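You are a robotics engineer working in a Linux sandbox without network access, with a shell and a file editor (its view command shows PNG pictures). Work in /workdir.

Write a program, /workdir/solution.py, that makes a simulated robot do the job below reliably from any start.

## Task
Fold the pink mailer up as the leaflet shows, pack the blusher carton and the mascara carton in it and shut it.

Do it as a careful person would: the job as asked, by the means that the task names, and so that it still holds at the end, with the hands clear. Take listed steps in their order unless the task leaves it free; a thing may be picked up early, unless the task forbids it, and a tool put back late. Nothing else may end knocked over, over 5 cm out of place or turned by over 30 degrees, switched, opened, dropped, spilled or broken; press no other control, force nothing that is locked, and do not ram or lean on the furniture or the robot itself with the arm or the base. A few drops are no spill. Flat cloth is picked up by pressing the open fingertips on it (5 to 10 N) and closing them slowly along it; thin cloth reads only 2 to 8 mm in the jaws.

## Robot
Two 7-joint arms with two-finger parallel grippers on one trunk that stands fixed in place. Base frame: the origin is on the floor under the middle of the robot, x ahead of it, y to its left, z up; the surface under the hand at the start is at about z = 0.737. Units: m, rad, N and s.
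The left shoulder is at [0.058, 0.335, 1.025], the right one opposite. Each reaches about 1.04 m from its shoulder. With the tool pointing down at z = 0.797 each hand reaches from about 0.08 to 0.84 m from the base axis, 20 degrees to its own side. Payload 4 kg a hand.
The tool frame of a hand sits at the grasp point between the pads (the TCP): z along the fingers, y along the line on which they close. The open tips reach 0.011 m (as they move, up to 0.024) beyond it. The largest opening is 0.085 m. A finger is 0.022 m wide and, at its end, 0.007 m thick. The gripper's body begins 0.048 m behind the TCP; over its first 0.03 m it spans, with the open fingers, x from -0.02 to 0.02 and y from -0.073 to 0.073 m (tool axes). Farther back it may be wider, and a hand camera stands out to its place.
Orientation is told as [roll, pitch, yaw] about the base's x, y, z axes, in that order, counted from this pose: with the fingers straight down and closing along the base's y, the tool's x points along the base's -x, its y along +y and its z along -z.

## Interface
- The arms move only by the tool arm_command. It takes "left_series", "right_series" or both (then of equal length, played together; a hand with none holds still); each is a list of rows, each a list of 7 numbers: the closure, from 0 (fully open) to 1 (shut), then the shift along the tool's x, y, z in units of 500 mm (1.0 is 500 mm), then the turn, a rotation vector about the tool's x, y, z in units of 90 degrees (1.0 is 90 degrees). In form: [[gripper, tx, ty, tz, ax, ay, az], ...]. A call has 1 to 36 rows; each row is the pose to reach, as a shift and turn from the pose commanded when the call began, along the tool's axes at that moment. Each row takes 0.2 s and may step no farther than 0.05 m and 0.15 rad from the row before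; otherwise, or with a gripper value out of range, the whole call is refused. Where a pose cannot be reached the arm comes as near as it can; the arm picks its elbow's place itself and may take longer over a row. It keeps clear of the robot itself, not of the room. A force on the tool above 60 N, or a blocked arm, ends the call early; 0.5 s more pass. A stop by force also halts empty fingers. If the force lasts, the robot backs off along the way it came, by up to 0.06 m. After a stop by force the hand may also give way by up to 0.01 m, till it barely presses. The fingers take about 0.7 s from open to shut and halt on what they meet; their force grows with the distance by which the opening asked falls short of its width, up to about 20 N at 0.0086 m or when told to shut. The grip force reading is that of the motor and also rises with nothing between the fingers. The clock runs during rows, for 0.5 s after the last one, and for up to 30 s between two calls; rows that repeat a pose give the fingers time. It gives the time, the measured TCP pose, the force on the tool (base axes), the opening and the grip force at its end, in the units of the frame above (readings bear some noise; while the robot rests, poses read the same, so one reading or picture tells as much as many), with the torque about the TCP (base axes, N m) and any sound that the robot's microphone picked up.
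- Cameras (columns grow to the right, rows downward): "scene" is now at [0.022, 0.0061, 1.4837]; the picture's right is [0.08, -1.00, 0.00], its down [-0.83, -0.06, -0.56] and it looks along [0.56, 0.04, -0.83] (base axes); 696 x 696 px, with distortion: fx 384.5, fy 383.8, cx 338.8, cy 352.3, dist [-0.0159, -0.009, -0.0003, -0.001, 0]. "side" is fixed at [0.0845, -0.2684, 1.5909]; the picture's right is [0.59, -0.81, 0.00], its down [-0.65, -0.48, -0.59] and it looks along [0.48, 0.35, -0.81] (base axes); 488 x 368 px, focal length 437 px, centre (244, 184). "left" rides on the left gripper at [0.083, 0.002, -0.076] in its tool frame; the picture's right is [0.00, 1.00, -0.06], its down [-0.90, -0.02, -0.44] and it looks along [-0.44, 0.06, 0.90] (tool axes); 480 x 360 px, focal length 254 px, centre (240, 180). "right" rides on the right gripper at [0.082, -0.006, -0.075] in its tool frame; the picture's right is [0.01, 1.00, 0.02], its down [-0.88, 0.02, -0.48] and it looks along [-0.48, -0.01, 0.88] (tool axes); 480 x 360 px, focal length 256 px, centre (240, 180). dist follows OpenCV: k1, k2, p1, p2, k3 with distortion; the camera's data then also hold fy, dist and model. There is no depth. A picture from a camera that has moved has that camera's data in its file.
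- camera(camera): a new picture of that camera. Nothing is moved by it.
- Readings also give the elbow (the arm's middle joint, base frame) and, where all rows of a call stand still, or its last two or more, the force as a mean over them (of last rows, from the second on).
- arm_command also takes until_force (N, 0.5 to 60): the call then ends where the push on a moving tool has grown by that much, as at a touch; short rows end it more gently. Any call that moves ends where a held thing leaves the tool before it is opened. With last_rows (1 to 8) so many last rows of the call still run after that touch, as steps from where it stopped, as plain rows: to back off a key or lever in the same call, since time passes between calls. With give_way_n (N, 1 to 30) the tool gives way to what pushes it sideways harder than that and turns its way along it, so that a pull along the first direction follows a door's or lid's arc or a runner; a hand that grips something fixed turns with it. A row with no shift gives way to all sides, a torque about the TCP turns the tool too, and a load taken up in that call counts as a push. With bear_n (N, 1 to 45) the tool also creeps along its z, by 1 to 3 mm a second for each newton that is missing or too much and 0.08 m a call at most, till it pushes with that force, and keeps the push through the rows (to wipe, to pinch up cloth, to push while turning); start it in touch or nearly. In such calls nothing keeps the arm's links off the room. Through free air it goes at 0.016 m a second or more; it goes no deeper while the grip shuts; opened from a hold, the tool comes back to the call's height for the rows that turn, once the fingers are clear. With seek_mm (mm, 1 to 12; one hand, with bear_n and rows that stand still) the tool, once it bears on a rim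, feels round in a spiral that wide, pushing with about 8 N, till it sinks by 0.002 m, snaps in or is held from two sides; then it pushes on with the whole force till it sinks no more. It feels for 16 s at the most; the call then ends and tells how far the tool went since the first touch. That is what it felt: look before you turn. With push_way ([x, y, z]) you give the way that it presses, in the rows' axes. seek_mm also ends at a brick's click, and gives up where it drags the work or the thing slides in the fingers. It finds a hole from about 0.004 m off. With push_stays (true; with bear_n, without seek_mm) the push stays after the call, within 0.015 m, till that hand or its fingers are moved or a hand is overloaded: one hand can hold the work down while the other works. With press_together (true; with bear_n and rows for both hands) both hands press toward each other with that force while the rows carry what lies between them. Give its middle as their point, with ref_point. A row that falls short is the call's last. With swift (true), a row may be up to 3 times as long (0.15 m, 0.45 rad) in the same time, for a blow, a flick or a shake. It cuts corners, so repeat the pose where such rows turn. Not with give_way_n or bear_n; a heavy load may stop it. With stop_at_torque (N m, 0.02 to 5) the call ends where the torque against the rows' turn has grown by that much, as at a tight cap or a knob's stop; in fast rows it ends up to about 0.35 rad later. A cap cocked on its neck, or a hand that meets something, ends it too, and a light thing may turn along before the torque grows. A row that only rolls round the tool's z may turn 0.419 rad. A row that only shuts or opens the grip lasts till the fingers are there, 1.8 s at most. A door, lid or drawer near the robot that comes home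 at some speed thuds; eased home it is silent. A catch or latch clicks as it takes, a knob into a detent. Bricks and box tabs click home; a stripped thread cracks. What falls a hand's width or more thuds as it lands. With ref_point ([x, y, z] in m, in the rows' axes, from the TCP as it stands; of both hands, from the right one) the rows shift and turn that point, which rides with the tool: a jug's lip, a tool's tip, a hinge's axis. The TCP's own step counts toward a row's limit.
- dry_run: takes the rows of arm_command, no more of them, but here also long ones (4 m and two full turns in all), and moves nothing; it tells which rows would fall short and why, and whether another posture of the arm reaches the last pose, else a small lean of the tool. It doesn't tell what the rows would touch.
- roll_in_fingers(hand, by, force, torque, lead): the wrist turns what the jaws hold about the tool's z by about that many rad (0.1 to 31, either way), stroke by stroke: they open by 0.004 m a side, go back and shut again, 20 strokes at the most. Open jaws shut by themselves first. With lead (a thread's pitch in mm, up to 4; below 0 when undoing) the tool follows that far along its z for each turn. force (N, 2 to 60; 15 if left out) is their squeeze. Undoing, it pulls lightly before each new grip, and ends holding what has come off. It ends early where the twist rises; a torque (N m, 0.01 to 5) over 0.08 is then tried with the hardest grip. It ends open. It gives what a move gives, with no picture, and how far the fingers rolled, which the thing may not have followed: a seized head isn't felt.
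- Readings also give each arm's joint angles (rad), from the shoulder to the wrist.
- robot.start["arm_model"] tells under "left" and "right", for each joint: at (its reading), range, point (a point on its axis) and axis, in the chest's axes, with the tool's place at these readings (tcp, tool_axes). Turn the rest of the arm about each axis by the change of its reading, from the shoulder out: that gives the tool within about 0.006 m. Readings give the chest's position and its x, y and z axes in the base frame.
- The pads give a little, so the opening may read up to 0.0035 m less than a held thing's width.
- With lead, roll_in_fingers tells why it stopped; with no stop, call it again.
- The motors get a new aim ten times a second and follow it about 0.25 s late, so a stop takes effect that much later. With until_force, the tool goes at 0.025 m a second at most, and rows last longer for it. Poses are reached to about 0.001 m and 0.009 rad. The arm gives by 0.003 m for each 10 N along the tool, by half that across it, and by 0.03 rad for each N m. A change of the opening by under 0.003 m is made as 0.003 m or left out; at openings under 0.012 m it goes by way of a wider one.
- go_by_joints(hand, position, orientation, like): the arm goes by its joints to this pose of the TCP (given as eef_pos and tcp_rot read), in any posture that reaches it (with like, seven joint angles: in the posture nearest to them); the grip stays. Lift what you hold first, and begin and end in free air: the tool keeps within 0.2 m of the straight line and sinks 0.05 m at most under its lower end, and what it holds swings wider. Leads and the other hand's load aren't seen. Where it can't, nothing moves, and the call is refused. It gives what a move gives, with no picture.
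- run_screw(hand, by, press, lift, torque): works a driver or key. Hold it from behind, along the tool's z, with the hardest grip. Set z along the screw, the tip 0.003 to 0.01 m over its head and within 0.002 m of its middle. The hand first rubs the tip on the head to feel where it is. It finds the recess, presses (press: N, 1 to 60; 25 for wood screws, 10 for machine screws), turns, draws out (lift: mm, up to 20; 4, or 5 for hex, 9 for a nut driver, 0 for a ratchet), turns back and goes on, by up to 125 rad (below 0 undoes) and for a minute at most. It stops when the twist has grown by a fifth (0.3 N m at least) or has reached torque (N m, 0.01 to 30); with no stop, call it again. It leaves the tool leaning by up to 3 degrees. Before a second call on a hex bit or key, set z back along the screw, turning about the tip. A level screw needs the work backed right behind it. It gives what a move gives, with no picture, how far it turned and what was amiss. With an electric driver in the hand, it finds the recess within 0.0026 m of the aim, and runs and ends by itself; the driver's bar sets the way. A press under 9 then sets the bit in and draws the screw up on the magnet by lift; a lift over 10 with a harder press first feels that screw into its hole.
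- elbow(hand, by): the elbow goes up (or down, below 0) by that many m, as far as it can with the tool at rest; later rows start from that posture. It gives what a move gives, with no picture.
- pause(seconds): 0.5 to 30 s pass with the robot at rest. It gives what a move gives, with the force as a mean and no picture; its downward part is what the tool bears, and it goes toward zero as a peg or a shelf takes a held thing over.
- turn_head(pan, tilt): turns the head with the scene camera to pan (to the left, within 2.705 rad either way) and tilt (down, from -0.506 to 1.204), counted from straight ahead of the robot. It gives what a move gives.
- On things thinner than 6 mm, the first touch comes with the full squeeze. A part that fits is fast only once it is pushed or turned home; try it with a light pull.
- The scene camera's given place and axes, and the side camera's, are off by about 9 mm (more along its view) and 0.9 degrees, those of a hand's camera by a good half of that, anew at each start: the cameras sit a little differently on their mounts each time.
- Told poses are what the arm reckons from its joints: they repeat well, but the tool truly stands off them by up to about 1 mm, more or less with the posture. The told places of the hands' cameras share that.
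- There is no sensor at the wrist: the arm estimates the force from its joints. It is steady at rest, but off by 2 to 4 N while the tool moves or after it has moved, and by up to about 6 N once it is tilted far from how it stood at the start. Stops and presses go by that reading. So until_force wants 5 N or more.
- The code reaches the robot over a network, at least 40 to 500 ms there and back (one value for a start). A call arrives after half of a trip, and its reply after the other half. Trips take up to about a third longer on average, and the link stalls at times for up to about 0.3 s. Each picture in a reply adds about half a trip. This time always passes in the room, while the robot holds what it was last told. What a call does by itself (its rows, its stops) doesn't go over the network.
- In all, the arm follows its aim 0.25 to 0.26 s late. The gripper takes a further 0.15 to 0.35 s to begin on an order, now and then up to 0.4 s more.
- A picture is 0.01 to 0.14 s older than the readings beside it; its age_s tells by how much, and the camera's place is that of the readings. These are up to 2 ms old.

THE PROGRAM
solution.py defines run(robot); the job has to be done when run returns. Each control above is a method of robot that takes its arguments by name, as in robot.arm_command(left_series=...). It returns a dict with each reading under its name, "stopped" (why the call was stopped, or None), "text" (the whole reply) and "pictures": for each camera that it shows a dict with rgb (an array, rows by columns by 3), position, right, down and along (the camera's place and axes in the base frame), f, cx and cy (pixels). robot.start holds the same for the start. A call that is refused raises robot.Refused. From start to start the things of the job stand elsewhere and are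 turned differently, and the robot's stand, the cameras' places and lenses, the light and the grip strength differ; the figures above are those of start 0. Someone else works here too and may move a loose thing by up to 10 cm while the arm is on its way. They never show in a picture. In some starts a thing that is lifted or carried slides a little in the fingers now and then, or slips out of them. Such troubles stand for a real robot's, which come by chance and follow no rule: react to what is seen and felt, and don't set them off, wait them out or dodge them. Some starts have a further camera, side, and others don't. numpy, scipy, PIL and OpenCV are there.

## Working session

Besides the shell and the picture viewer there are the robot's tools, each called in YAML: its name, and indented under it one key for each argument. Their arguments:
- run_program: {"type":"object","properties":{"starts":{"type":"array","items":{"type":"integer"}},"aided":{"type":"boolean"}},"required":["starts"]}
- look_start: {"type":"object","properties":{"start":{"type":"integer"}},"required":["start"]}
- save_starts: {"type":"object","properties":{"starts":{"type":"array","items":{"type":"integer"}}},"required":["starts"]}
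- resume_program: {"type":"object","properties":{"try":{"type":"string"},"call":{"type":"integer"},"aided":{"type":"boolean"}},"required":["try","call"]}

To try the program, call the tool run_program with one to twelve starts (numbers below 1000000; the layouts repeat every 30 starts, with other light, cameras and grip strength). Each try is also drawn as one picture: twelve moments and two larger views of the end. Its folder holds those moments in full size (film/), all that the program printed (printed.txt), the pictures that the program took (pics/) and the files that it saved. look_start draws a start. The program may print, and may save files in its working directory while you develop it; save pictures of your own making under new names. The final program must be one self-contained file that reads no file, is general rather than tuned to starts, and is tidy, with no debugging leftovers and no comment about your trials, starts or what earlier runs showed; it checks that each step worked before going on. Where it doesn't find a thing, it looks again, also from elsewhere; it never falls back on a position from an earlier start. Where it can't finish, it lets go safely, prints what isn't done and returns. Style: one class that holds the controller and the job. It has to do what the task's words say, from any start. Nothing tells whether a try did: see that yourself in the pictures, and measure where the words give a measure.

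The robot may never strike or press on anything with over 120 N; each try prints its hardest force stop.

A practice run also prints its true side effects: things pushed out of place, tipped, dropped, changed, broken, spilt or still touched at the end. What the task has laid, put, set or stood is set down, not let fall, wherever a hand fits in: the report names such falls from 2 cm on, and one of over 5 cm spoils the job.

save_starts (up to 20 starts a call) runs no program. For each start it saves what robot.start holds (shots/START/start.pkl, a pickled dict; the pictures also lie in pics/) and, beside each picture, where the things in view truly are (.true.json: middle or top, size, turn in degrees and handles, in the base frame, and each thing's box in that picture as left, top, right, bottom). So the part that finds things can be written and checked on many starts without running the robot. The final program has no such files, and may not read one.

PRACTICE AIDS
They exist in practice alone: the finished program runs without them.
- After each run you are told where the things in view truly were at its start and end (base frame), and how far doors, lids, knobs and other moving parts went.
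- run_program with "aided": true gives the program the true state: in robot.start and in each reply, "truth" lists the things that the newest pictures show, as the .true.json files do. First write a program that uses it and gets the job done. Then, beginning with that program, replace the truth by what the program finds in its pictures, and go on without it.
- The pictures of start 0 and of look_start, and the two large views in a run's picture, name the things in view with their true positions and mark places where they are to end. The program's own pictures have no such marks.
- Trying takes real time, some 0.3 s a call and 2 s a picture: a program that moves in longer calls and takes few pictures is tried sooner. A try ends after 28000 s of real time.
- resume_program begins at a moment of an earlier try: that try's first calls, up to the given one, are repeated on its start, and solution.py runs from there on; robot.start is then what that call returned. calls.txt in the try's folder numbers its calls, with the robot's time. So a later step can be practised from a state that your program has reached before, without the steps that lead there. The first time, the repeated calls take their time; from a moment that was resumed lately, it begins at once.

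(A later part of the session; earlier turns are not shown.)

View /workdir/v/a.png

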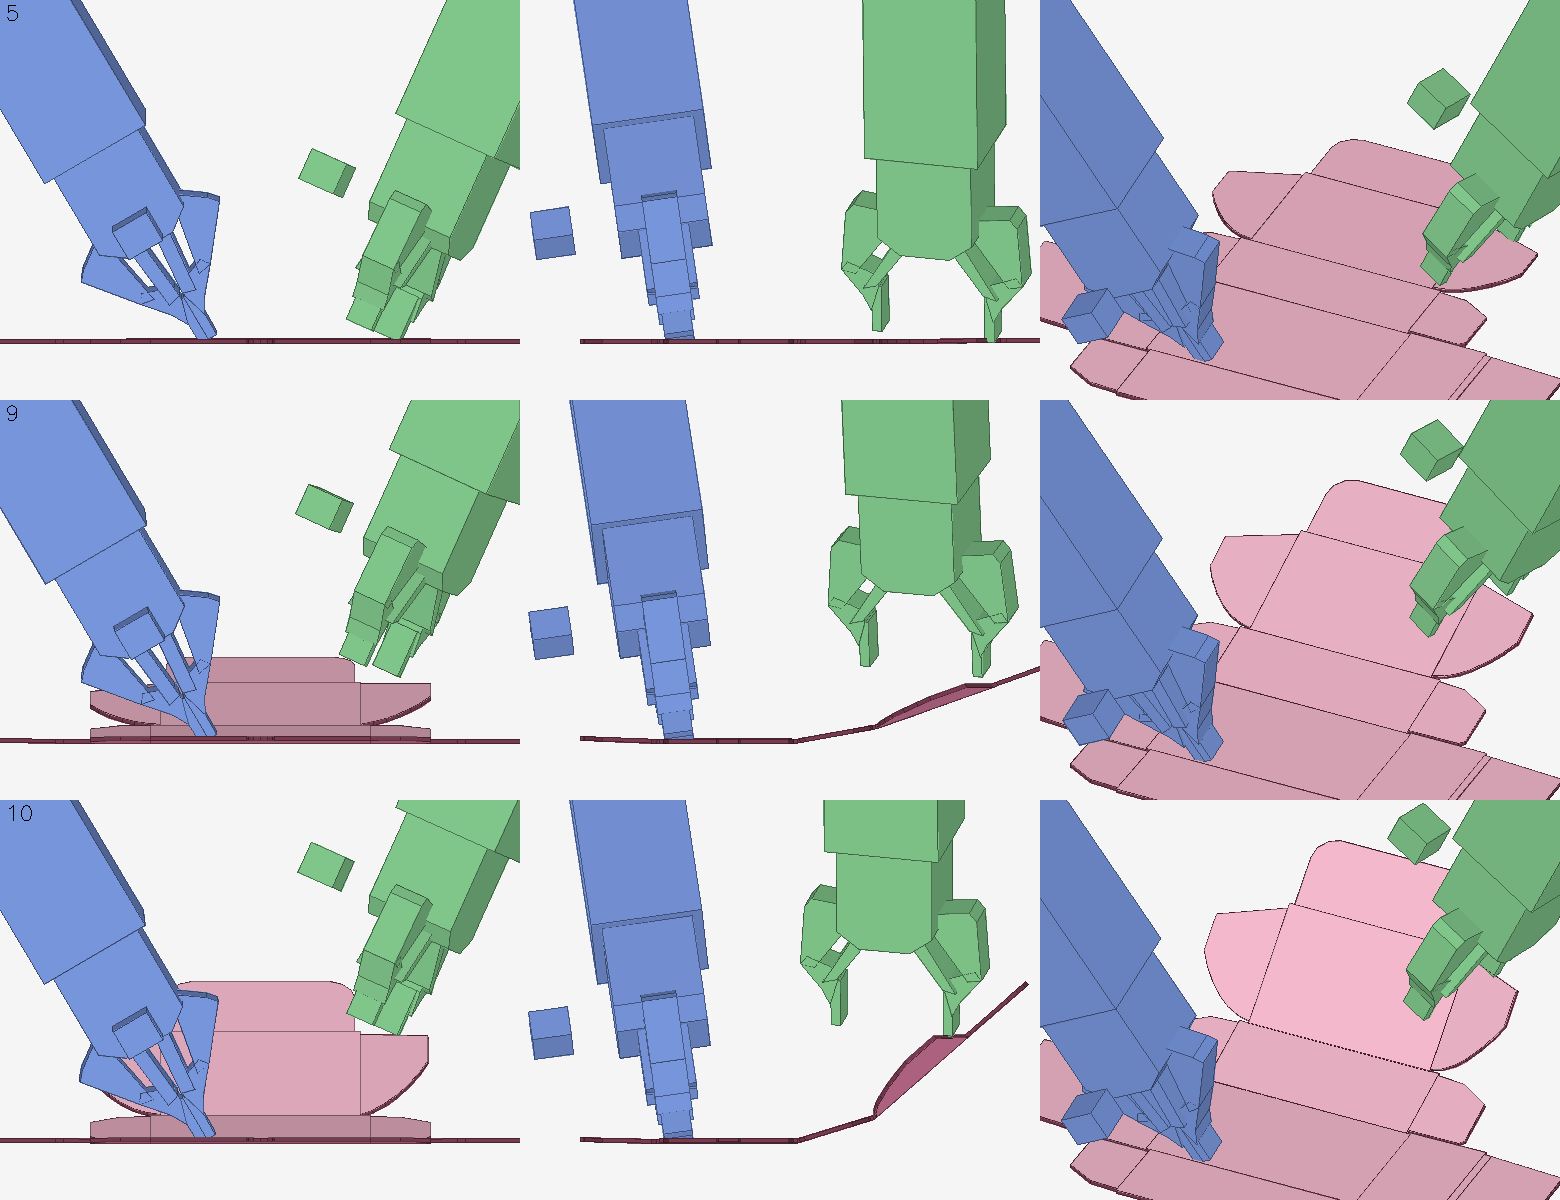

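```bash
cd /workdir; ls; cat dev/base.py
```

```text
dev
last.sh
pics
runs
shots
solution.py
start0
v
import numpy as np, pickle, json
from scipy.spatial.transform import Rotation as Rot
R0 = np.diag([-1.0, 1.0, -1.0])
HANDS = ('left', 'right')
def rz(d): return Rot.from_euler('z', d, degrees=True).as_matrix()
def ry(d): return Rot.from_euler('y', d, degrees=True).as_matrix()
def rx(d): return Rot.from_euler('x', d, degrees=True).as_matrix()
def V(*a): return np.array(a, float)
def sind(a): return np.sin(np.radians(a))
def cosd(a): return np.cos(np.radians(a))
np.set_printoptions(precision=1, suppress=True, linewidth=200)
SHORT = {'front wall':'F','back wall':'B','lid':'LID','tuck flap':'T','left lid wing':'lW','right lid wing':'rW','left front ear':'lFE','right front ear':'rFE','left back ear':'lBE','right back ear':'rBE','left outer wall':'lO','left wall top':'lT','left inner wall':'lI','right outer wall':'rO','right wall top':'rT','right inner wall':'rI'}
import builtins
def print(*a):
    with open('log.txt', 'a') as f: builtins.print(*a, file=f)
def reach(gap):
    """mm by which the tips stand beyond the TCP."""
    return 11 + np.sqrt(57.5**2 - (gap / 2 - 5.5)**2) - 44.0

class Base:
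    """Poses: (tip position in mm in the work frame, rotation in the work frame, gap in mm)."""
    def __init__(self, robot):
        self.robot = robot
        self.r = robot.start
        self.truth = {}
        self.cmd = {}
        self.gap = {}
        self.n = 0
        self.log = []
        self.O = np.zeros(3); self.M = np.eye(3)
        self.take(robot.start); self.n = 0
        if 'left_eef_pos' not in self.r: self.call('pause', seconds=0.5)
        for h in HANDS:
            self.sync(h)
            self.gap[h] = float(np.clip(self.r[h + '_gripper_width'] * 1000, 0, 85))
            if self.gap[h] < 4: self.gap[h] = 0.0
    def call(self, name, **k):
        return self.take(getattr(self.robot, name)(**k))
    def take(self, r):
        self.n += 1
        if 'left_eef_pos' in r: self.r = r
        self.fresh = set()
        for t in r.get('truth') or []:
            self.truth[t['name']] = t; self.fresh.add(t['name'])
        self.log.append({k: v for k, v in r.items() if k != 'pictures'})
        return r
    def save(self):
        pickle.dump(self.log, open('log.pkl', 'wb'))
    def frame_truth(self, z=None):
        m = self.truth['pink mailer']
        self.O = V(m['centre'][0], m['centre'][1], m['foot_top_z'][0]) * 1000
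        if z is not None: self.O[2] = z
        self.M = rz(m['yaw'] + 90)
    def tcp(self, h):
        return V(*self.r[h + '_eef_pos']) * 1000, Rot.from_euler('xyz', self.r[h + '_tcp_rot']).as_matrix() @ R0
    def sync(self, *hs):
        for h in hs: self.cmd[h] = self.tcp(h)
    def local(self, p, R, gap):
        return self.M.T @ (p + R[:, 2] * reach(gap) - self.O), self.M.T @ R, gap
    def at(self, h): return self.local(*self.tcp(h), self.r[h + '_gripper_width'] * 1000)
    def aim(self, h): return self.local(*self.cmd[h], self.gap[h])
    def force(self, h): return self.M.T @ V(*self.r[h + '_force'])
    def go(self, step=30, turn=7, dry=False, opts={}, **paths):
        paths = {h: ([w] if isinstance(w, tuple) else list(w)) for h, w in paths.items()}
        K = max(len(w) for w in paths.values())
        rows = {h: [] for h in paths}
        last = {h: self.aim(h) for h in paths}
        for k in range(K):
            nxt = {h: w[min(k, len(w) - 1)] for h, w in paths.items()}
            n = 1
            for h in paths:
                a = Rot.from_matrix(last[h][1].T @ nxt[h][1]).magnitude()
                d = np.linalg.norm(V(*nxt[h][0]) - last[h][0])
                n = max(n, int(np.ceil(d / step - 1e-6)), int(np.ceil(np.degrees(a) / turn - 1e-6)), int(np.ceil(abs(nxt[h][2] - last[h][2]) / 20)))
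            for h in paths:
                p0, Ra, g0 = last[h]; p1, Rb, g1 = nxt[h]; p1 = V(*p1)
                w = Rot.from_matrix(Ra.T @ Rb).as_rotvec()
                for i in range(1, n + 1):
                    s = i / n
                    R = self.M @ Ra @ Rot.from_rotvec(w * s).as_matrix(); g = g0 + (g1 - g0) * s
                    rows[h].append((self.O + self.M @ (p0 + (p1 - p0) * s) - R[:, 2] * reach(g), R, g))
                last[h] = (p1, Rb, g1)
        N = len(next(iter(rows.values())))
        for i in range(0, N, 36):
            a = {}
            for h in paths:
                p0, Ra = self.cmd[h]
                a[h + '_series'] = [[float(np.clip(1 - g / 85, 0, 1))] + [float(x) for x in np.r_[Ra.T @ (p - p0) / 500, Rot.from_matrix(Ra.T @ R).as_rotvec() / (np.pi / 2)]] for p, R, g in rows[h][i:i + 36]]
            if dry:
                return self.call('dry_run', **a)
            r = self.call('arm_command', **a, **opts)
            for h in paths:
                p, R, g = rows[h][min(i + 35, N - 1)]
                self.cmd[h] = (p, R); self.gap[h] = g
            extra = [l for l in r['text'].split('\n') if not l.startswith(('t:', 'left_', 'right_', 'chest', 'head', 'left joints', 'right joints'))]
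            if extra: print('   !', self.n, extra)
            if r['stopped']:
                self.sync(*paths)
                return r
        return r
    def state(self):
        s = ' '.join(f"{v}={self.truth['pink mailer ' + k]['now']:.1f}" for k, v in SHORT.items() if 'pink mailer ' + k in self.fresh and abs(self.truth['pink mailer ' + k]['now']) > 0.4)
        if 'pink mailer' in self.fresh:
            m = self.truth['pink mailer']
            s += f" | box {self.M.T @ (V(*m['centre']) * 1000 - self.O)} y{m['yaw'] + 90 - np.degrees(np.arctan2(self.M[1, 0], self.M[0, 0])):.0f} t{m['tilt']}"
        return s
    def say(self, tag='', hands=HANDS):
        print(f'#{self.n} {tag}', *[f"{h[0].upper()}{self.at(h)[0]} f{self.force(h)}" for h in hands], self.state())
    def pic(self, *cams):
        for c in cams:
            try: r = self.call('camera', camera=c)
            except self.robot.Refused: return None
        return r['pictures'][c]

def run(robot):
    b = Base(robot)
    try: main(b)
    finally: b.save()
def put(P, R, gap, feat=(0,0,0)):
    return (V(*P) - R @ V(*feat), R, gap)
def low(pose):
    p,R,g=pose
    return min((p+R@V(x,y,0))[2] for x in (-11,11) for y in (-g/2-7.3,g/2+7.3))
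def onto(pose,z=0.0):
    return (pose[0]+V(0,0,z-low(pose)),pose[1],pose[2])
def ang(b,k):
    return b.truth['pink mailer '+{v:k for k,v in SHORT.items()}[k]]['now']
def tool(out=0, back=0, spin=0, yaw=0): return rz(yaw) @ ry(back) @ rx(-out) @ rz(spin) @ R0
FL = np.diag([1.0, -1.0, 1.0])
def mir(h, w):
    if h == 'left': return w
    if isinstance(w, tuple): return (FL @ V(*w[0]), FL @ w[1] @ FL, w[2])
    return [mir(h, x) for x in w]
def other(h): return 'left' if h == 'right' else 'right'
def mv(b, h, w, **k): return b.go(**{h: mir(h, w)}, **k)
def mv2(b, h, w, w2, **k): return b.go(**{h: mir(h, w), other(h): mir(other(h), w2)}, **k)
def up(w, *d): return (V(*w[0]) + (V(*d) if len(d) == 3 else V(0, 0, d[0])), w[1], w[2])
def gp(w, g): return (w[0], w[1], g)
```

```bash
cd /workdir; cat dev/model.py; cat dev/view.py; cat dev/e5.py; cat dev/e3.py; cat last.sh; cat dev/util.py
```

```text
import numpy as np
from scipy.spatial.transform import Rotation as Rot
def sym(h): return h+[(u,-v) for u,v in h[::-1]]
P={}
P['base']=(None,None,None,sym([(-51.5,88),(51.5,88)]))
P['F']=('base',(-51.5,0),(0,1),sym([(-51.5,84.7),(-114,84.7),(-114,11),(-108.5,9.5),(-104.5,5.5),(-103,0.1)]))
P['B']=('base',(51.5,0),(0,-1),sym([(51.5,84.7),(114,84.7)]))
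P['LID']=('B',(114,0),(0,-1),sym([(114,77),(213.5,77)]))
P['T']=('LID',(213.5,0),(0,-1),sym([(213.5,72.5),(252,72.5),(261,70),(268,63),(271,54)]))
for s,c in ((1,'l'),(-1,'r')):
    m=lambda pts:[(u,s*v) for u,v in pts]
    ear=[(55,84.7),(55,127),(59,131),(97,131),(110.5,108),(112,84.7)]
    P[c+'FE']=('F',(0,s*84.7),(s,0),m([(-u,v) for u,v in ear]))
    P[c+'BE']=('B',(0,s*84.7),(s,0),m(ear))
    P[c+'W']=('LID',(0,s*77),(s,0),m([(116,77),(118,87),(122.5,97),(129,106),(139,116),(150,124.5),(161,131),(190.5,131),(209.5,77)]))
    P[c+'O']=('base',(0,s*88),(s,0),m([(-53,88),(53,88),(53,151.5),(-53,151.5)]))
    P[c+'T']=(c+'O',(0,s*151.5),(s,0),m([(-50,151.5),(50,151.5),(50,157.7),(-50,157.7)]))
    P[c+'I']=(c+'T',(0,s*157.7),(s,0),m([(-50,157.7),(50,157.7),(46,220),(9,220),(8,222.5),(-8,222.5),(-9,220),(-46,220)]))
def frames(ang):
    T={}
    for k,(par,piv,ax,poly) in P.items():
        if par is None: T[k]=(np.eye(3),np.zeros(3)); continue
        R=Rot.from_rotvec(np.r_[ax,0]*np.radians(ang.get(k,0))).as_matrix(); p=np.r_[piv,1.5]
        Rp,tp=T[par]; T[k]=(Rp@R, Rp@(p-R@p)+tp)
    return T
def prism(poly,z0,z1):
    a=np.array([(*p,z0) for p in poly]); b=np.array([(*p,z1) for p in poly]); n=len(poly)
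    return [a,b]+[np.array([a[i],a[(i+1)%n],b[(i+1)%n],b[i]]) for i in range(n)]
def box_faces(ang):
    out=[]
    for k,(R,t) in frames(ang).items():
        for i,f in enumerate(prism(P[k][3],0,3)): out.append((f@R.T+t,(230,130,170) if i==0 else (250,190,210) if i==1 else (120,60,80)))
    return out
def gripper_parts(g):
    """convex prisms (y,z outline, half width x) in the tip frame"""
    y=g/2; ext=np.sqrt(57.5**2-(y-5.5)**2); zb=-(44.5+ext)  # spring-link pivot
    a=np.arcsin((y-5.5)/57.5); d=np.radians(40)-a
    cy,cz=30.6+31.5*np.cos(d)+4.1*np.sin(d), zb-6+31.5*np.sin(d)-4.1*np.cos(d)
    parts=[]
    for s in (1,-1):
        m=lambda pts:[(s*a,b) for a,b in pts]
        parts+=[(m([(y,0),(y+7.3,0),(y+8,-37.5),(y,-37.5)]),11),
         (m([(y+7.5,-18),(y+14,-30),(y+31,-50),(y+26,-57),(y+2,-48),(y+2,-37)]),13.5),
         (m([(y+1.5,-42),(y+12,-39),(19,zb-4),(7,zb)]),19.5),
         (m([(y+20,-48),(y+31,-50),(cy+6,cz),(cy,cz-7),(30,zb-12),(30,zb)]),13.5)]
    parts+=[([(-37.5,zb),(-20,zb+13),(20,zb+13),(37.5,zb),(37.5,zb-70),(-37.5,zb-70)],35),([(-45,zb-70),(45,zb-70),(45,zb-280),(-45,zb-280)],43)]
    out=[[f[:,[2,0,1]] for f in prism(p,-w,w)] for p,w in parts]
    zc=-76-(ext-33)
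    out.append([f[:,[2,0,1]] for f in prism([(-15,zc-20),(15,zc-20),(15,zc+5),(-15,zc+5)],70,100)])
    return out
def gripper_faces(pose,col):
    p,R,g=pose
    return [(f@R.T+np.asarray(p),col) for part in gripper_parts(g) for f in part]
def render(faces,az,el,ctr=(30,0,70),S=1.5,W=640,H=520):
    import cv2
    a,e=np.radians([az,el]); fw=np.array([np.cos(a)*np.cos(e),np.sin(a)*np.cos(e),-np.sin(e)]); rt=np.array([np.sin(a),-np.cos(a),0]); dn=np.cross(fw,rt)
    im=np.full((H,W,3),245,np.uint8); Z=np.full((H,W),1e9); X,Y=np.meshgrid(np.arange(W),np.arange(H))
    for f,col in faces:
        q=(f-np.array(ctr))@np.array([rt,dn,fw]).T*S+[W/2,H/2,0]
        n=np.cross(q-q.mean(0),np.roll(q,-1,0)-q.mean(0)).sum(0)
        if np.linalg.norm(n)<1e-6: continue
        n/=np.linalg.norm(n)
        if abs(n[2])<0.02: continue
        m=np.zeros((H,W),np.uint8); pts=(q[:,:2]*16).astype(np.int32); cv2.fillPoly(m,[pts],1,shift=4); cv2.polylines(m,[pts],True,2,shift=4)
        i=np.nonzero(m); z=np.clip((n@q[0]-n[0]*i[1]-n[1]*i[0])/n[2],q[:,2].min(),q[:,2].max())
        k=z<Z[i]; i=(i[0][k],i[1][k]); Z[i]=z[k]
        im[i]=np.array(col)*(0.65+0.35*abs(n[2]))*np.where(m[i]==2,0.6,1)[:,None]
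    return im
def views(ang,hands,off=(0,0,0),cams=((0,0),(90,0),(25,35)),**k):
    R=Rot.from_euler('z',off[2],degrees=True).as_matrix()
    faces=[(f@R.T+[off[0],off[1],0],c) for f,c in box_faces(ang)]
    for i,h in enumerate(hands):
        if h is not None: faces+=gripper_faces(h,[(120,150,220),(130,200,140)][i])
    return np.hstack([render(faces,a,e,**k) for a,e in cams])
import sys,pickle,glob; sys.path.insert(0,'dev')
from base import *; from model import *; from PIL import Image; import cv2
d=sorted(glob.glob('runs/*'))[-1] if sys.argv[1]=='-' else glob.glob(f'runs/{sys.argv[1]}*')[0]
log=pickle.load(open(d+'/log.pkl','rb')); want=[int(a) for a in sys.argv[2:]]
tr={}; rows=[]
for n,r in enumerate(log):
    for t in r.get('truth') or []: tr[t['name']]=t
    if 'left_eef_pos' in r: rr=r
    if n in want:
        m=tr['pink mailer']; O=V(*m['centre'][:2],m['foot_top_z'][0])*1000; M=rz(m['yaw']+90)
        a={v:tr['pink mailer '+k]['now'] for k,v in SHORT.items() if 'pink mailer '+k in tr}
        hs=[]
        for h in HANDS:
            R=Rot.from_euler('xyz',rr[h+'_tcp_rot']).as_matrix()@R0; g=rr[h+'_gripper_width']*1000
            hs.append((M.T@(V(*rr[h+'_eef_pos'])*1000+R[:,2]*reach(g)-O),M.T@R,g))
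        im=views(a,hs,W=520,H=400,S=1.3,ctr=(40,0,110)); cv2.putText(im,str(n),(5,20),0,0.7,(0,0,0)); rows.append(im)
Image.fromarray(np.vstack(rows)).save('v/a.png')
def lidpt(B,L,r,v,n=0):
    return V(51.5+62.5*cosd(B)+r*cosd(B+L)-n*sind(B+L), v, 1.5+62.5*sind(B)+r*sind(B+L)+n*cosd(B+L))
def backwall(b,h):
    g=80; c1=(11,-g/2,0); c2=(-11,-g/2,0)   # inner (rising) and outer corner of the far finger's pad
    hold=((-39,40,-2),tool(30,-8),0)
    E=V(206,88,0); N=V(cosd(19.6),sind(19.6),0)
    R1=tool(0,3.5,90,14)
    w=onto(put(E+7*N,R1,g,c1),-0.3)
    mv2(b,h,up(w,60),up(hold,70)); b.sync(*HANDS)
    mv2(b,h,up(w,10),up(hold,20)); mv2(b,h,w,hold,step=5); b.say('down')
    mv(b,h,onto(put(E-4.5*N,R1,g,c1),-0.3),step=4); b.say('pre')
    path=[onto(put(E-5*N,tool(a,3.5+a/10,90,14),g,c1),0) for a in (8,16,24)]
    mv(b,h,path,turn=8.4); b.say('roll',[h])
    C=path[-1][0]+path[-1][1]@V(*c2); v=C[1]; r=95.5-(v-77)*0.355
    print(C,r)
    for B,L,pre,e in ((0,5,4,8),(0,15,4,8),(0,25,3,8),(5,33,2,8),(20,35,2,9),(40,35,2,12),(65,28,2,16)):
        yaw=np.degrees(np.arctan(0.355*cosd(B+L)))+2
        mv(b,h,put(lidpt(B,L,r,v,-1.5)-V(pre,0,e),tool(24,6,90,yaw),g,c2),step=10); b.say((B,L),[h])
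    R=tool(24,0,90)
    mv(b,h,[(lidpt(80,10,62,104)-V(18,0,0),R,40),(lidpt(90,0,56,102),R,12),(lidpt(90,0,56,102),R,12)],step=8); b.say('fork',[h])
    mv(b,h,[(lidpt(90,0,56,102),R,0)]*4); b.say('pinch')
    b.pic('scene')
    for B in (110,125,135,141,147):
        mv(b,h,[(lidpt(B,90-B,56,102),R,0)],step=5); b.say(B)
    b.call('pause',seconds=15); b.say('held')
    mv(b,h,[(lidpt(B,90-B,56,102),R,0) for B in (135,120,105)],step=8); b.say('ret')
    w=(lidpt(100,-20,56,102),R,80)
    mv(b,h,[w,w,up(w,0,30,70)],step=15); b.say('free')
    b.pic('scene')
def main(b):
    b.frame_truth()
    backwall(b,'right')
def main(b):
    b.frame_truth()
    L=rx(-35)@rz(-90)@R0
    Rb=rz(90)@R0; g=70; c=(-11,g/2,0)
    v=-25
    R1=ry(-4)@rz(-5)@Rb
    b.go(left=((40,10,60), L, 0), right=put((-125,v,60), R1, g,c)); b.sync(*HANDS)
    b.go(left=((40,10,20), L, 0), right=put((-122,v,10), R1, g,c)); b.say()
    b.go(step=4,left=((40,10,-3), L, 0), right=onto(put((-120,v,0), R1, g,c),-0.3)); b.say()
    b.go(step=4,right=onto(put((-109,v,0), R1, g,c),-0.3)); b.say('pre')
    b.pic('right')
    b.go(turn=8.3,right=[onto(put((-108.5,v,0), ry(-4)@rz(-5)@rx(a)@Rb, g,c),0) for a in (8,16,24)]); b.say('roll')
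    b.go(turn=8.3,right=[onto(put((-108+a/4,v,0), ry(-4-a)@rx(24)@Rb, g,c),0.5) for a in (6,14,22,30)]); b.say('lean')
    b.call('pause',seconds=2); b.say('wait')
    b.pic('scene','right','side')
d=$(ls -d runs/* | tail -1); echo $d; cat $d/log.txt; tail -5 $d/printed.txt; ls $d/pics | grep png | grep -v ^000 | tr '\n' ' '
import numpy as np, json, cv2, pickle, glob
from PIL import Image
def load(path):
    c=json.load(open(path.replace('.png','.json')))
    c={k:(np.array(v) if isinstance(v,list) else v) for k,v in c.items()}
    c['rgb']=np.array(Image.open(path).convert('RGB')); return c
def project(c,P):
    d=np.asarray(P)-c['position']; z=d@c['along']; x=d@c['right']/z; y=d@c['down']/z
    if 'dist' in c:
        k1,k2,p1,p2,k3=c['dist']; r=x*x+y*y; s=1+k1*r+k2*r*r+k3*r**3
        x,y=x*s+2*p1*x*y+p2*(r+2*x*x), y*s+p1*(r+2*y*y)+2*p2*x*y
    return np.stack([c['cx']+c['f']*x, c['cy']+c.get('fy',c['f'])*y],-1)
```

View /workdir/start0/pics/000_scene.png

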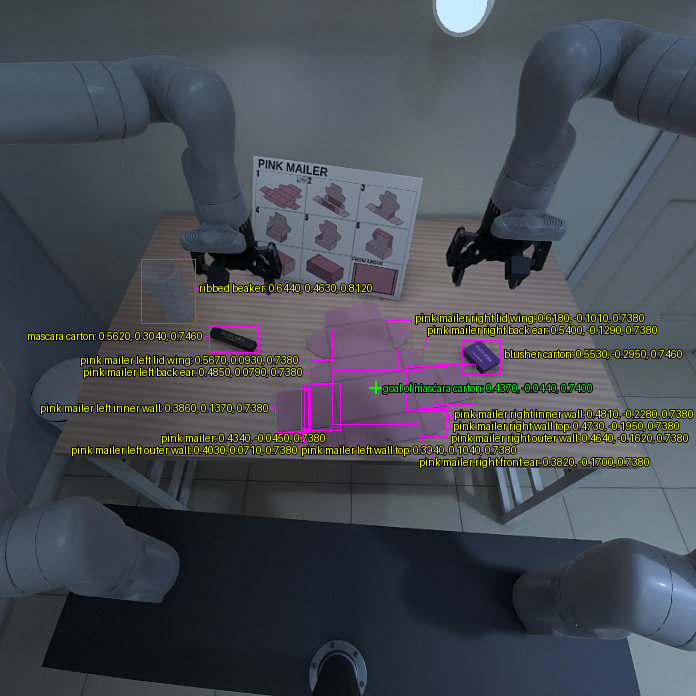

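```bash
cd /workdir; ls v runs start0 start0/pics shots/0 shots/0/pics; cat shots/0/pics/000_scene.true.json | head -c 6000
```

```text
runs:
002_start0
003_start7
004_start7
005_start7
006_start7
007_start7
008_start7
009_start7
010_start7
011_start7

shots/0:
pics
start.pkl

shots/0/pics:
000_left.json
000_left.png
000_left.true.json
000_right.json
000_right.png
000_right.true.json
000_scene.json
000_scene.png
000_scene.true.json
000_side.json
000_side.png
000_side.true.json

start0:
pics

start0/pics:
000_left.json
000_left.png
000_right.json
000_right.png
000_scene.json
000_scene.png
000_side.json
000_side.png

v:
a.png
b.png
{"time_s": 0.0, "things": [{"name": "pink mailer", "centre": [0.434, -0.045, 0.738], "size": [0.176, 0.103, 0.003], "yaw": -75.0, "tilt": 0, "foot_top_z": [0.737, 0.74], "box": [332, 370, 419, 424]}, {"name": "blusher carton", "centre": [0.553, -0.295, 0.746], "size": [0.071, 0.055, 0.018], "yaw": -145.0, "tilt": 0, "foot_top_z": [0.737, 0.754], "box": [462, 340, 500, 374]}, {"name": "pink mailer inside", "top": [0.437, -0.044, 0.74], "size": [0.132, 0.076], "yaw": -75.0}, {"name": "mascara carton", "centre": [0.562, 0.304, 0.746], "size": [0.12, 0.024, 0.018], "yaw": -109.0, "tilt": 0, "foot_top_z": [0.737, 0.755], "box": [209, 326, 258, 352]}, {"name": "pink mailer left back ear", "centre": [0.485, 0.079, 0.738], "handles": [[0.477, 0.095, 0.738]], "moves": "turns", "axis": [0.97, 0.25, 0.0], "pivot": [0.493, 0.058, 0.738], "now": 0.0, "shut_open": [90.0, 0.0], "box": [309, 360, 333, 384]}, {"name": "pink mailer left lid wing", "centre": [0.567, 0.093, 0.738], "handles": [[0.571, 0.117, 0.738]], "moves": "turns", "axis": [0.97, 0.25, 0.0], "pivot": [0.572, 0.07, 0.738], "now": 0.0, "shut_open": [90.0, 0.0], "box": [305, 329, 332, 359]}, {"name":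 "pink mailer left inner wall", "centre": [0.386, 0.137, 0.738], "handles": [[0.38, 0.16, 0.738]], "moves": "turns", "axis": [0.97, 0.25, 0.0], "pivot": [0.394, 0.107, 0.738], "now": -0.0, "shut_open": [90.0, 0.0], "box": [275, 389, 308, 432]}, {"name": "pink mailer left wall top", "centre": [0.394, 0.104, 0.738], "moves": "turns", "axis": [0.97, 0.25, 0.0], "pivot": [0.395, 0.101, 0.738], "now": -0.0, "shut_open": [90.0, 0.0], "box": [301, 388, 310, 428]}, {"name": "pink mailer right inner wall", "centre": [0.481, -0.228, 0.738], "handles": [[0.487, -0.251, 0.738]], "moves": "turns", "axis": [-0.97, -0.25, 0.0], "pivot": [0.473, -0.198, 0.738], "now": -0.0, "shut_open": [90.0, 0.0], "box": [435, 364, 475, 404]}, {"name": "pink mailer right wall top", "centre": [0.473, -0.195, 0.738], "moves": "turns", "axis": [-0.97, -0.25, 0.0], "pivot": [0.472, -0.192, 0.738], "now": -0.0, "shut_open": [90.0, 0.0], "box": [433, 367, 449, 404]}, {"name": "pink mailer right outer wall", "centre": [0.464, -0.162, 0.738], "moves": "turns", "axis": [-0.97, -0.25, 0.0], "pivot": [0.456, -0.131, 0.738], "now": -0.0, "shut_open": [90.0, 0.0], "box": [406, 366, 447, 410]}, {"name": "pink mailer left outer wall", "centre": [0.403, 0.071, 0.738], "moves": "turns", "axis": [0.97, 0.25, 0.0], "pivot": [0.411, 0.04, 0.738], "now": -0.0, "shut_open": [90.0, 0.0], "box": [304, 383, 340, 430]}, {"name": "pink mailer right back ear", "centre": [0.54, -0.129, 0.738], "handles": [[0.54, -0.146, 0.738]], "moves": "turns", "axis": [-0.97, -0.25, 0.0], "pivot": [0.536, -0.106, 0.738], "now": 0.0, "shut_open": [90.0, 0.0], "box": [398, 349, 423, 370]}, {"name": "pink mailer right front ear", "centre": [0.382, -0.17, 0.738], "handles": [[0.39, -0.185, 0.738]], "moves": "turns", "axis": [-0.97, -0.25, 0.0], "pivot":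 [0.374, -0.149, 0.738], "now": -0.0, "shut_open": [90.0, 0.0], "box": [419, 408, 446, 436]}, {"name": "pink mailer right lid wing", "centre": [0.618, -0.101, 0.738], "handles": [[0.633, -0.121, 0.738]], "moves": "turns", "axis": [-0.97, -0.25, 0.0], "pivot": [0.611, -0.079, 0.738], "now": 0.0, "shut_open": [90.0, 0.0], "box": [385, 320, 411, 349]}, {"name": "ribbed beaker", "centre": [0.644, 0.463, 0.812], "size": [0.077, 0.075, 0.15], "yaw": -70.0, "tilt": 0, "foot_top_z": [0.737, 0.887], "box": [141, 259, 195, 323]}]}
```

```bash
cd /workdir; ls runs/002_start0 runs/002_start0/pics runs/003_start7/pics runs/011_start7 runs/011_start7/film; cat runs/011_start7/log.txt; cat runs/011_start7/printed.txt | tail -20; cat runs/007_start7/log.txt; ls dev; cat dev/e4.py
```

```text
runs/002_start0:
calls.txt
film
film.png
pics
printed.txt
solution.py

runs/002_start0/pics:
000_left.json
000_left.png
000_right.json
000_right.png
000_scene.json
000_scene.png
000_side.json
000_side.png
002_right.json
002_right.png
005_right.json
005_right.png
007_right.json
007_right.png
010_right.json
010_right.png
012_right.json
012_right.png
015_right.json
015_right.png
017_right.json
017_right.png
018_scene.json
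018_scene.png

runs/003_start7/pics:
000_left.json
000_left.png
000_right.json
000_right.png
000_scene.json
000_scene.png
000_side.json
000_side.png
002_right.json
002_right.png
005_right.json
005_right.png
007_right.json
007_right.png
009_right.json
009_right.png
012_right.json
012_right.png
014_right.json
014_right.png
016_scene.json
016_scene.png

runs/011_start7:
calls.txt
film
film.png
log.pkl
log.txt
pics
printed.txt
solution.py

runs/011_start7/film:
00_0s.png
01_6s.png
02_11s.png
03_18s.png
04_24s.png
05_24s.png
06_24s.png
07_29s.png
08_46s.png
09_51s.png
10_51s.png
11_51s.png
#3 down L[-38.4  40.3   4.9] f[-2.2  5.  17.7] R[170.4 -91.5   3.1] f[-2.2 -1.5  0.8]  | box [0. 0. 2.] y0 t0
#4 pre L[-38.4  40.2   4.9] f[-2.2  5.  18.1] R[160.7 -88.1   3.5] f[ 1.4 -3.  -0.6]  | box [0. 0. 2.] y0 t0
#5 roll R[159.4 -86.9   9.7] f[-4.  -2.  -1.5]  | box [-1.   0.1  2. ] y0 t0
[195.5 105.6   0.8] 85.34656553919773
#6 (0, 5) R[161.8 -82.4   9.1] f[-2.  -2.3  1.2]  | box [-1.   0.1  2. ] y0 t0
#7 (0, 15) R[159.8 -83.7  22.7] f[ 0.8 -2.2 -4.2] B=3.3 LID=2.1 rW=2.1 | box [-1.1 -0.9  2. ] y0 t0
#8 (0, 25) R[156.6 -84.7  37. ] f[ 1.9 -2.9 -1.9] F=1.3 B=5.7 LID=4.4 rW=3.9 | box [-1.1 -0.9  3. ] y0 t1
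#9 (5, 33) R[148.1 -87.5  59.8] f[ 3.2 -5.5 -0.1] F=2.2 B=10.3 LID=9.2 rW=7.1 | box [-2.1 -0.8  4. ] y-1 t2
#10 (20, 35) R[124.7 -90.6  91.4] f[ 2.5 -6.5 -1.5] F=1.3 B=17.0 LID=24.2 rW=16.5 lO=0.5 rO=0.5 | box [-2.2 -1.8  3. ] y-1 t1
#11 (40, 35) R[ 83.1 -91.1 119.4] f[-2.7 -1.4 -0.6] F=1.2 B=0.8 rW=4.2 | box [-2.2 -1.8  2. ] y-1 t0
#12 (65, 28) R[ 33.5 -95.6 135.6] f[-3.5 -2.7  0.3] F=1.2 B=0.8 | box [-2.2 -1.8  2. ] y-1 t0
#13 fork R[  51.2 -102.9  119.2] f[-5.1 -1.7  0.5] F=1.2 B=0.8 rW=4.2 | box [-2.2 -1.8  2. ] y-1 t0
#14 pinch L[-39.6  40.    4.9] f[-4.4  3.4 18.9] R[  51.  -103.1  119.6] f[-5.1 -1.7  0.5] F=1.2 B=0.8 rW=4.2 | box [-2.2 -1.8  2. ] y-1 t0
#16 110 L[-39.7  39.9   4.9] f[-4.6  3.5 19.4] R[  30.  -103.2  115.5] f[-1.6 -2.6 -1. ] F=1.2 B=0.8 | box [-2.2 -1.8  2. ] y-1 t0
#17 125 L[-39.7  39.9   4.9] f[-4.3  3.2 18.7] R[  15.2 -103.8  107.8] f[-1.6 -1.8 -0.5] F=1.2 B=0.8 | box [-2.2 -1.8  2. ] y-1 t0
#18 135 L[-39.6  39.9   4.9] f[-4.5  3.4 19.2] R[   7.2 -103.4  100.3] f[-1.7 -1.4  0.3] F=1.2 B=0.8 | box [-2.2 -1.8  2. ] y-1 t0
#19 141 L[-39.6  39.9   4.9] f[-4.4  3.2 18.9] R[   2.6 -103.5   95.8] f[-2.8 -0.4  0.8] F=1.2 B=0.8 | box [-2.2 -1.8  2. ] y-1 t0
#20 147 L[-39.6  39.9   4.9] f[-4.3  3.1 18.9] R[  -1.2 -103.3   90.6] f[-4.7 -1.3  0.6] F=1.2 B=0.8 | box [-2.2 -1.8  2. ] y-1 t0
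#21 held L[-39.4  39.7   4.9] f[-4.2  2.7 18.8] R[  -1.  -103.4   91. ] f[-4.6 -1.6  0.3] F=1.2 B=0.8 | box [-2.2 -1.8  2. ] y-1 t0
#22 ret L[-39.4  39.7   4.9] f[-4.3  2.8 19.1] R[  35.4 -102.8  117.1] f[-4.3 -1.5 -2.4] F=1.2 B=0.8 | box [-2.2 -1.8  2. ] y-1 t0
#23 free L[-39.4  39.7   4.9] f[-4.   2.8 18.9] R[  49.9 -133.1  188.1] f[-2.5 -0.2 -0.6] F=1.2 B=0.8 | box [-2.2 -1.8  2. ] y-1 t0
#2  L[40.   9.2 19.3] f[-1.  -0.5  0.9] R[-87.9 -38.6  11.9] f[-1.2 -0.4 -0.5]  | box [0. 0. 2.] y0 t0
#3  L[40.4  9.6  8.9] f[-4.8  5.5 24.2] R[-86.3 -39.1   3.2] f[-3.8  0.2  1. ]  | box [0. 0. 2.] y0 t0
#4 pre L[41.3  9.6  8.7] f[-3.   4.4 23.6] R[-79.1 -39.    3. ] f[-8.5 -1.9  1.3]  | box [ 1.  -0.1  2. ] y0 t0
#6 roll L[42.1  9.4  8.8] f[-1.2  3.9 23.4] R[-77.2 -38.5   7.4] f[-7.1 -0.6  1.6] F=6.1 | box [ 1.9 -1.2  2. ] y1 t0
   ! 7 ['right hand out of reach, approached as far as the arm can: row 3 (row 3: joint 4 at its end (1 is at the shoulder); short by 0.002 m and 0.07 rad)']
#7 lean L[43.6  9.4  8.9] f[ 0.6  3.2 23.5] R[-75.4 -37.2  19.3] f[-10.1  -4.   -0.4] F=6.7 | box [ 4.9 -1.4  2. ] y2 t0
#8 wait L[43.7  9.4  8.9] f[ 0.8  3.1 23.5] R[-75.3 -37.   19.3] f[-9.9 -3.8 -0.7] F=6.7 | box [ 4.9 -1.4  2. ] y2 t0
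base.py
e1.py
e2.py
e3.py
e4.py
e5.py
model.py
mont.py
util.py
view.py
def main(b):
    b.frame_truth()
    p,R,g=b.at('right'); v=-25
    R2=rx(10)@R0
    b.go(right=[(p+V(-10,0,0),R,g),(p+V(-10,0,80),R,g),((-130,v,90),R2,0)]); b.sync('right')
    c=(-11,0,0)
    def P(a): return put((-51.5-62*cosd(a),v,62*sind(a)-12),R2,0,c)
    def Q(a): return put((-51.5-50*cosd(a)-1.5*sind(a),v,2.8+50*sind(a)-1.5*cosd(a)),R2,0,c)
    b.go(step=8,right=[put((-115,v,20),R2,0,c)]+[P(a) for a in range(30,51,5)])
    path=[P(a) if a<90 else Q(a) for a in range(55,136,10)]
    for hold in (0,0,0,0,0,0,30,30,60,0,0):
        b.go(step=12,right=path)
        for i in range(hold//30): b.call('pause',seconds=30)
        b.say(hold,['right'])
        b.go(step=12,right=path[::-1]); b.say('back',[])
```

```bash
cd /workdir; cat dev/mont.py; python3 dev/mont.py v/b.png 3 1.3 runs/002_start0/pics/002_right.png runs/002_start0/pics/005_right.png runs/002_start0/pics/007_right.png runs/002_start0/pics/010_right.png runs/002_start0/pics/012_right.png runs/002_start0/pics/015_right.png runs/002_start0/pics/017_right.png runs/003_start7/pics/005_right.png runs/003_start7/pics/009_right.png
```

```text
import sys,glob
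from PIL import Image, ImageDraw
# usage: mont.py out cols scale files...
out,cols,scale=sys.argv[1],int(sys.argv[2]),float(sys.argv[3]); fs=sys.argv[4:]
ims=[]
for f in fs:
    crop=None
    if '@' in f:
        f,c=f.split('@'); crop=tuple(map(int,c.split(',')))
    im=Image.open(f).convert('RGB')
    if crop: im=im.crop(crop)
    im=im.point(lambda v:int(255*(v/255)**0.7))
    im=im.resize((int(im.width*scale),int(im.height*scale)),Image.LANCZOS)
    ImageDraw.Draw(im).text((3,3),f.split('/')[-1],fill=(255,255,0))
    ims.append(im)
w=max(i.width for i in ims);h=max(i.height for i in ims)
W=Image.new('RGB',(w*cols,h*((len(ims)+cols-1)//cols)))
for i,im in enumerate(ims): W.paste(im,(i%cols*w,i//cols*h))
W.save(out)
```

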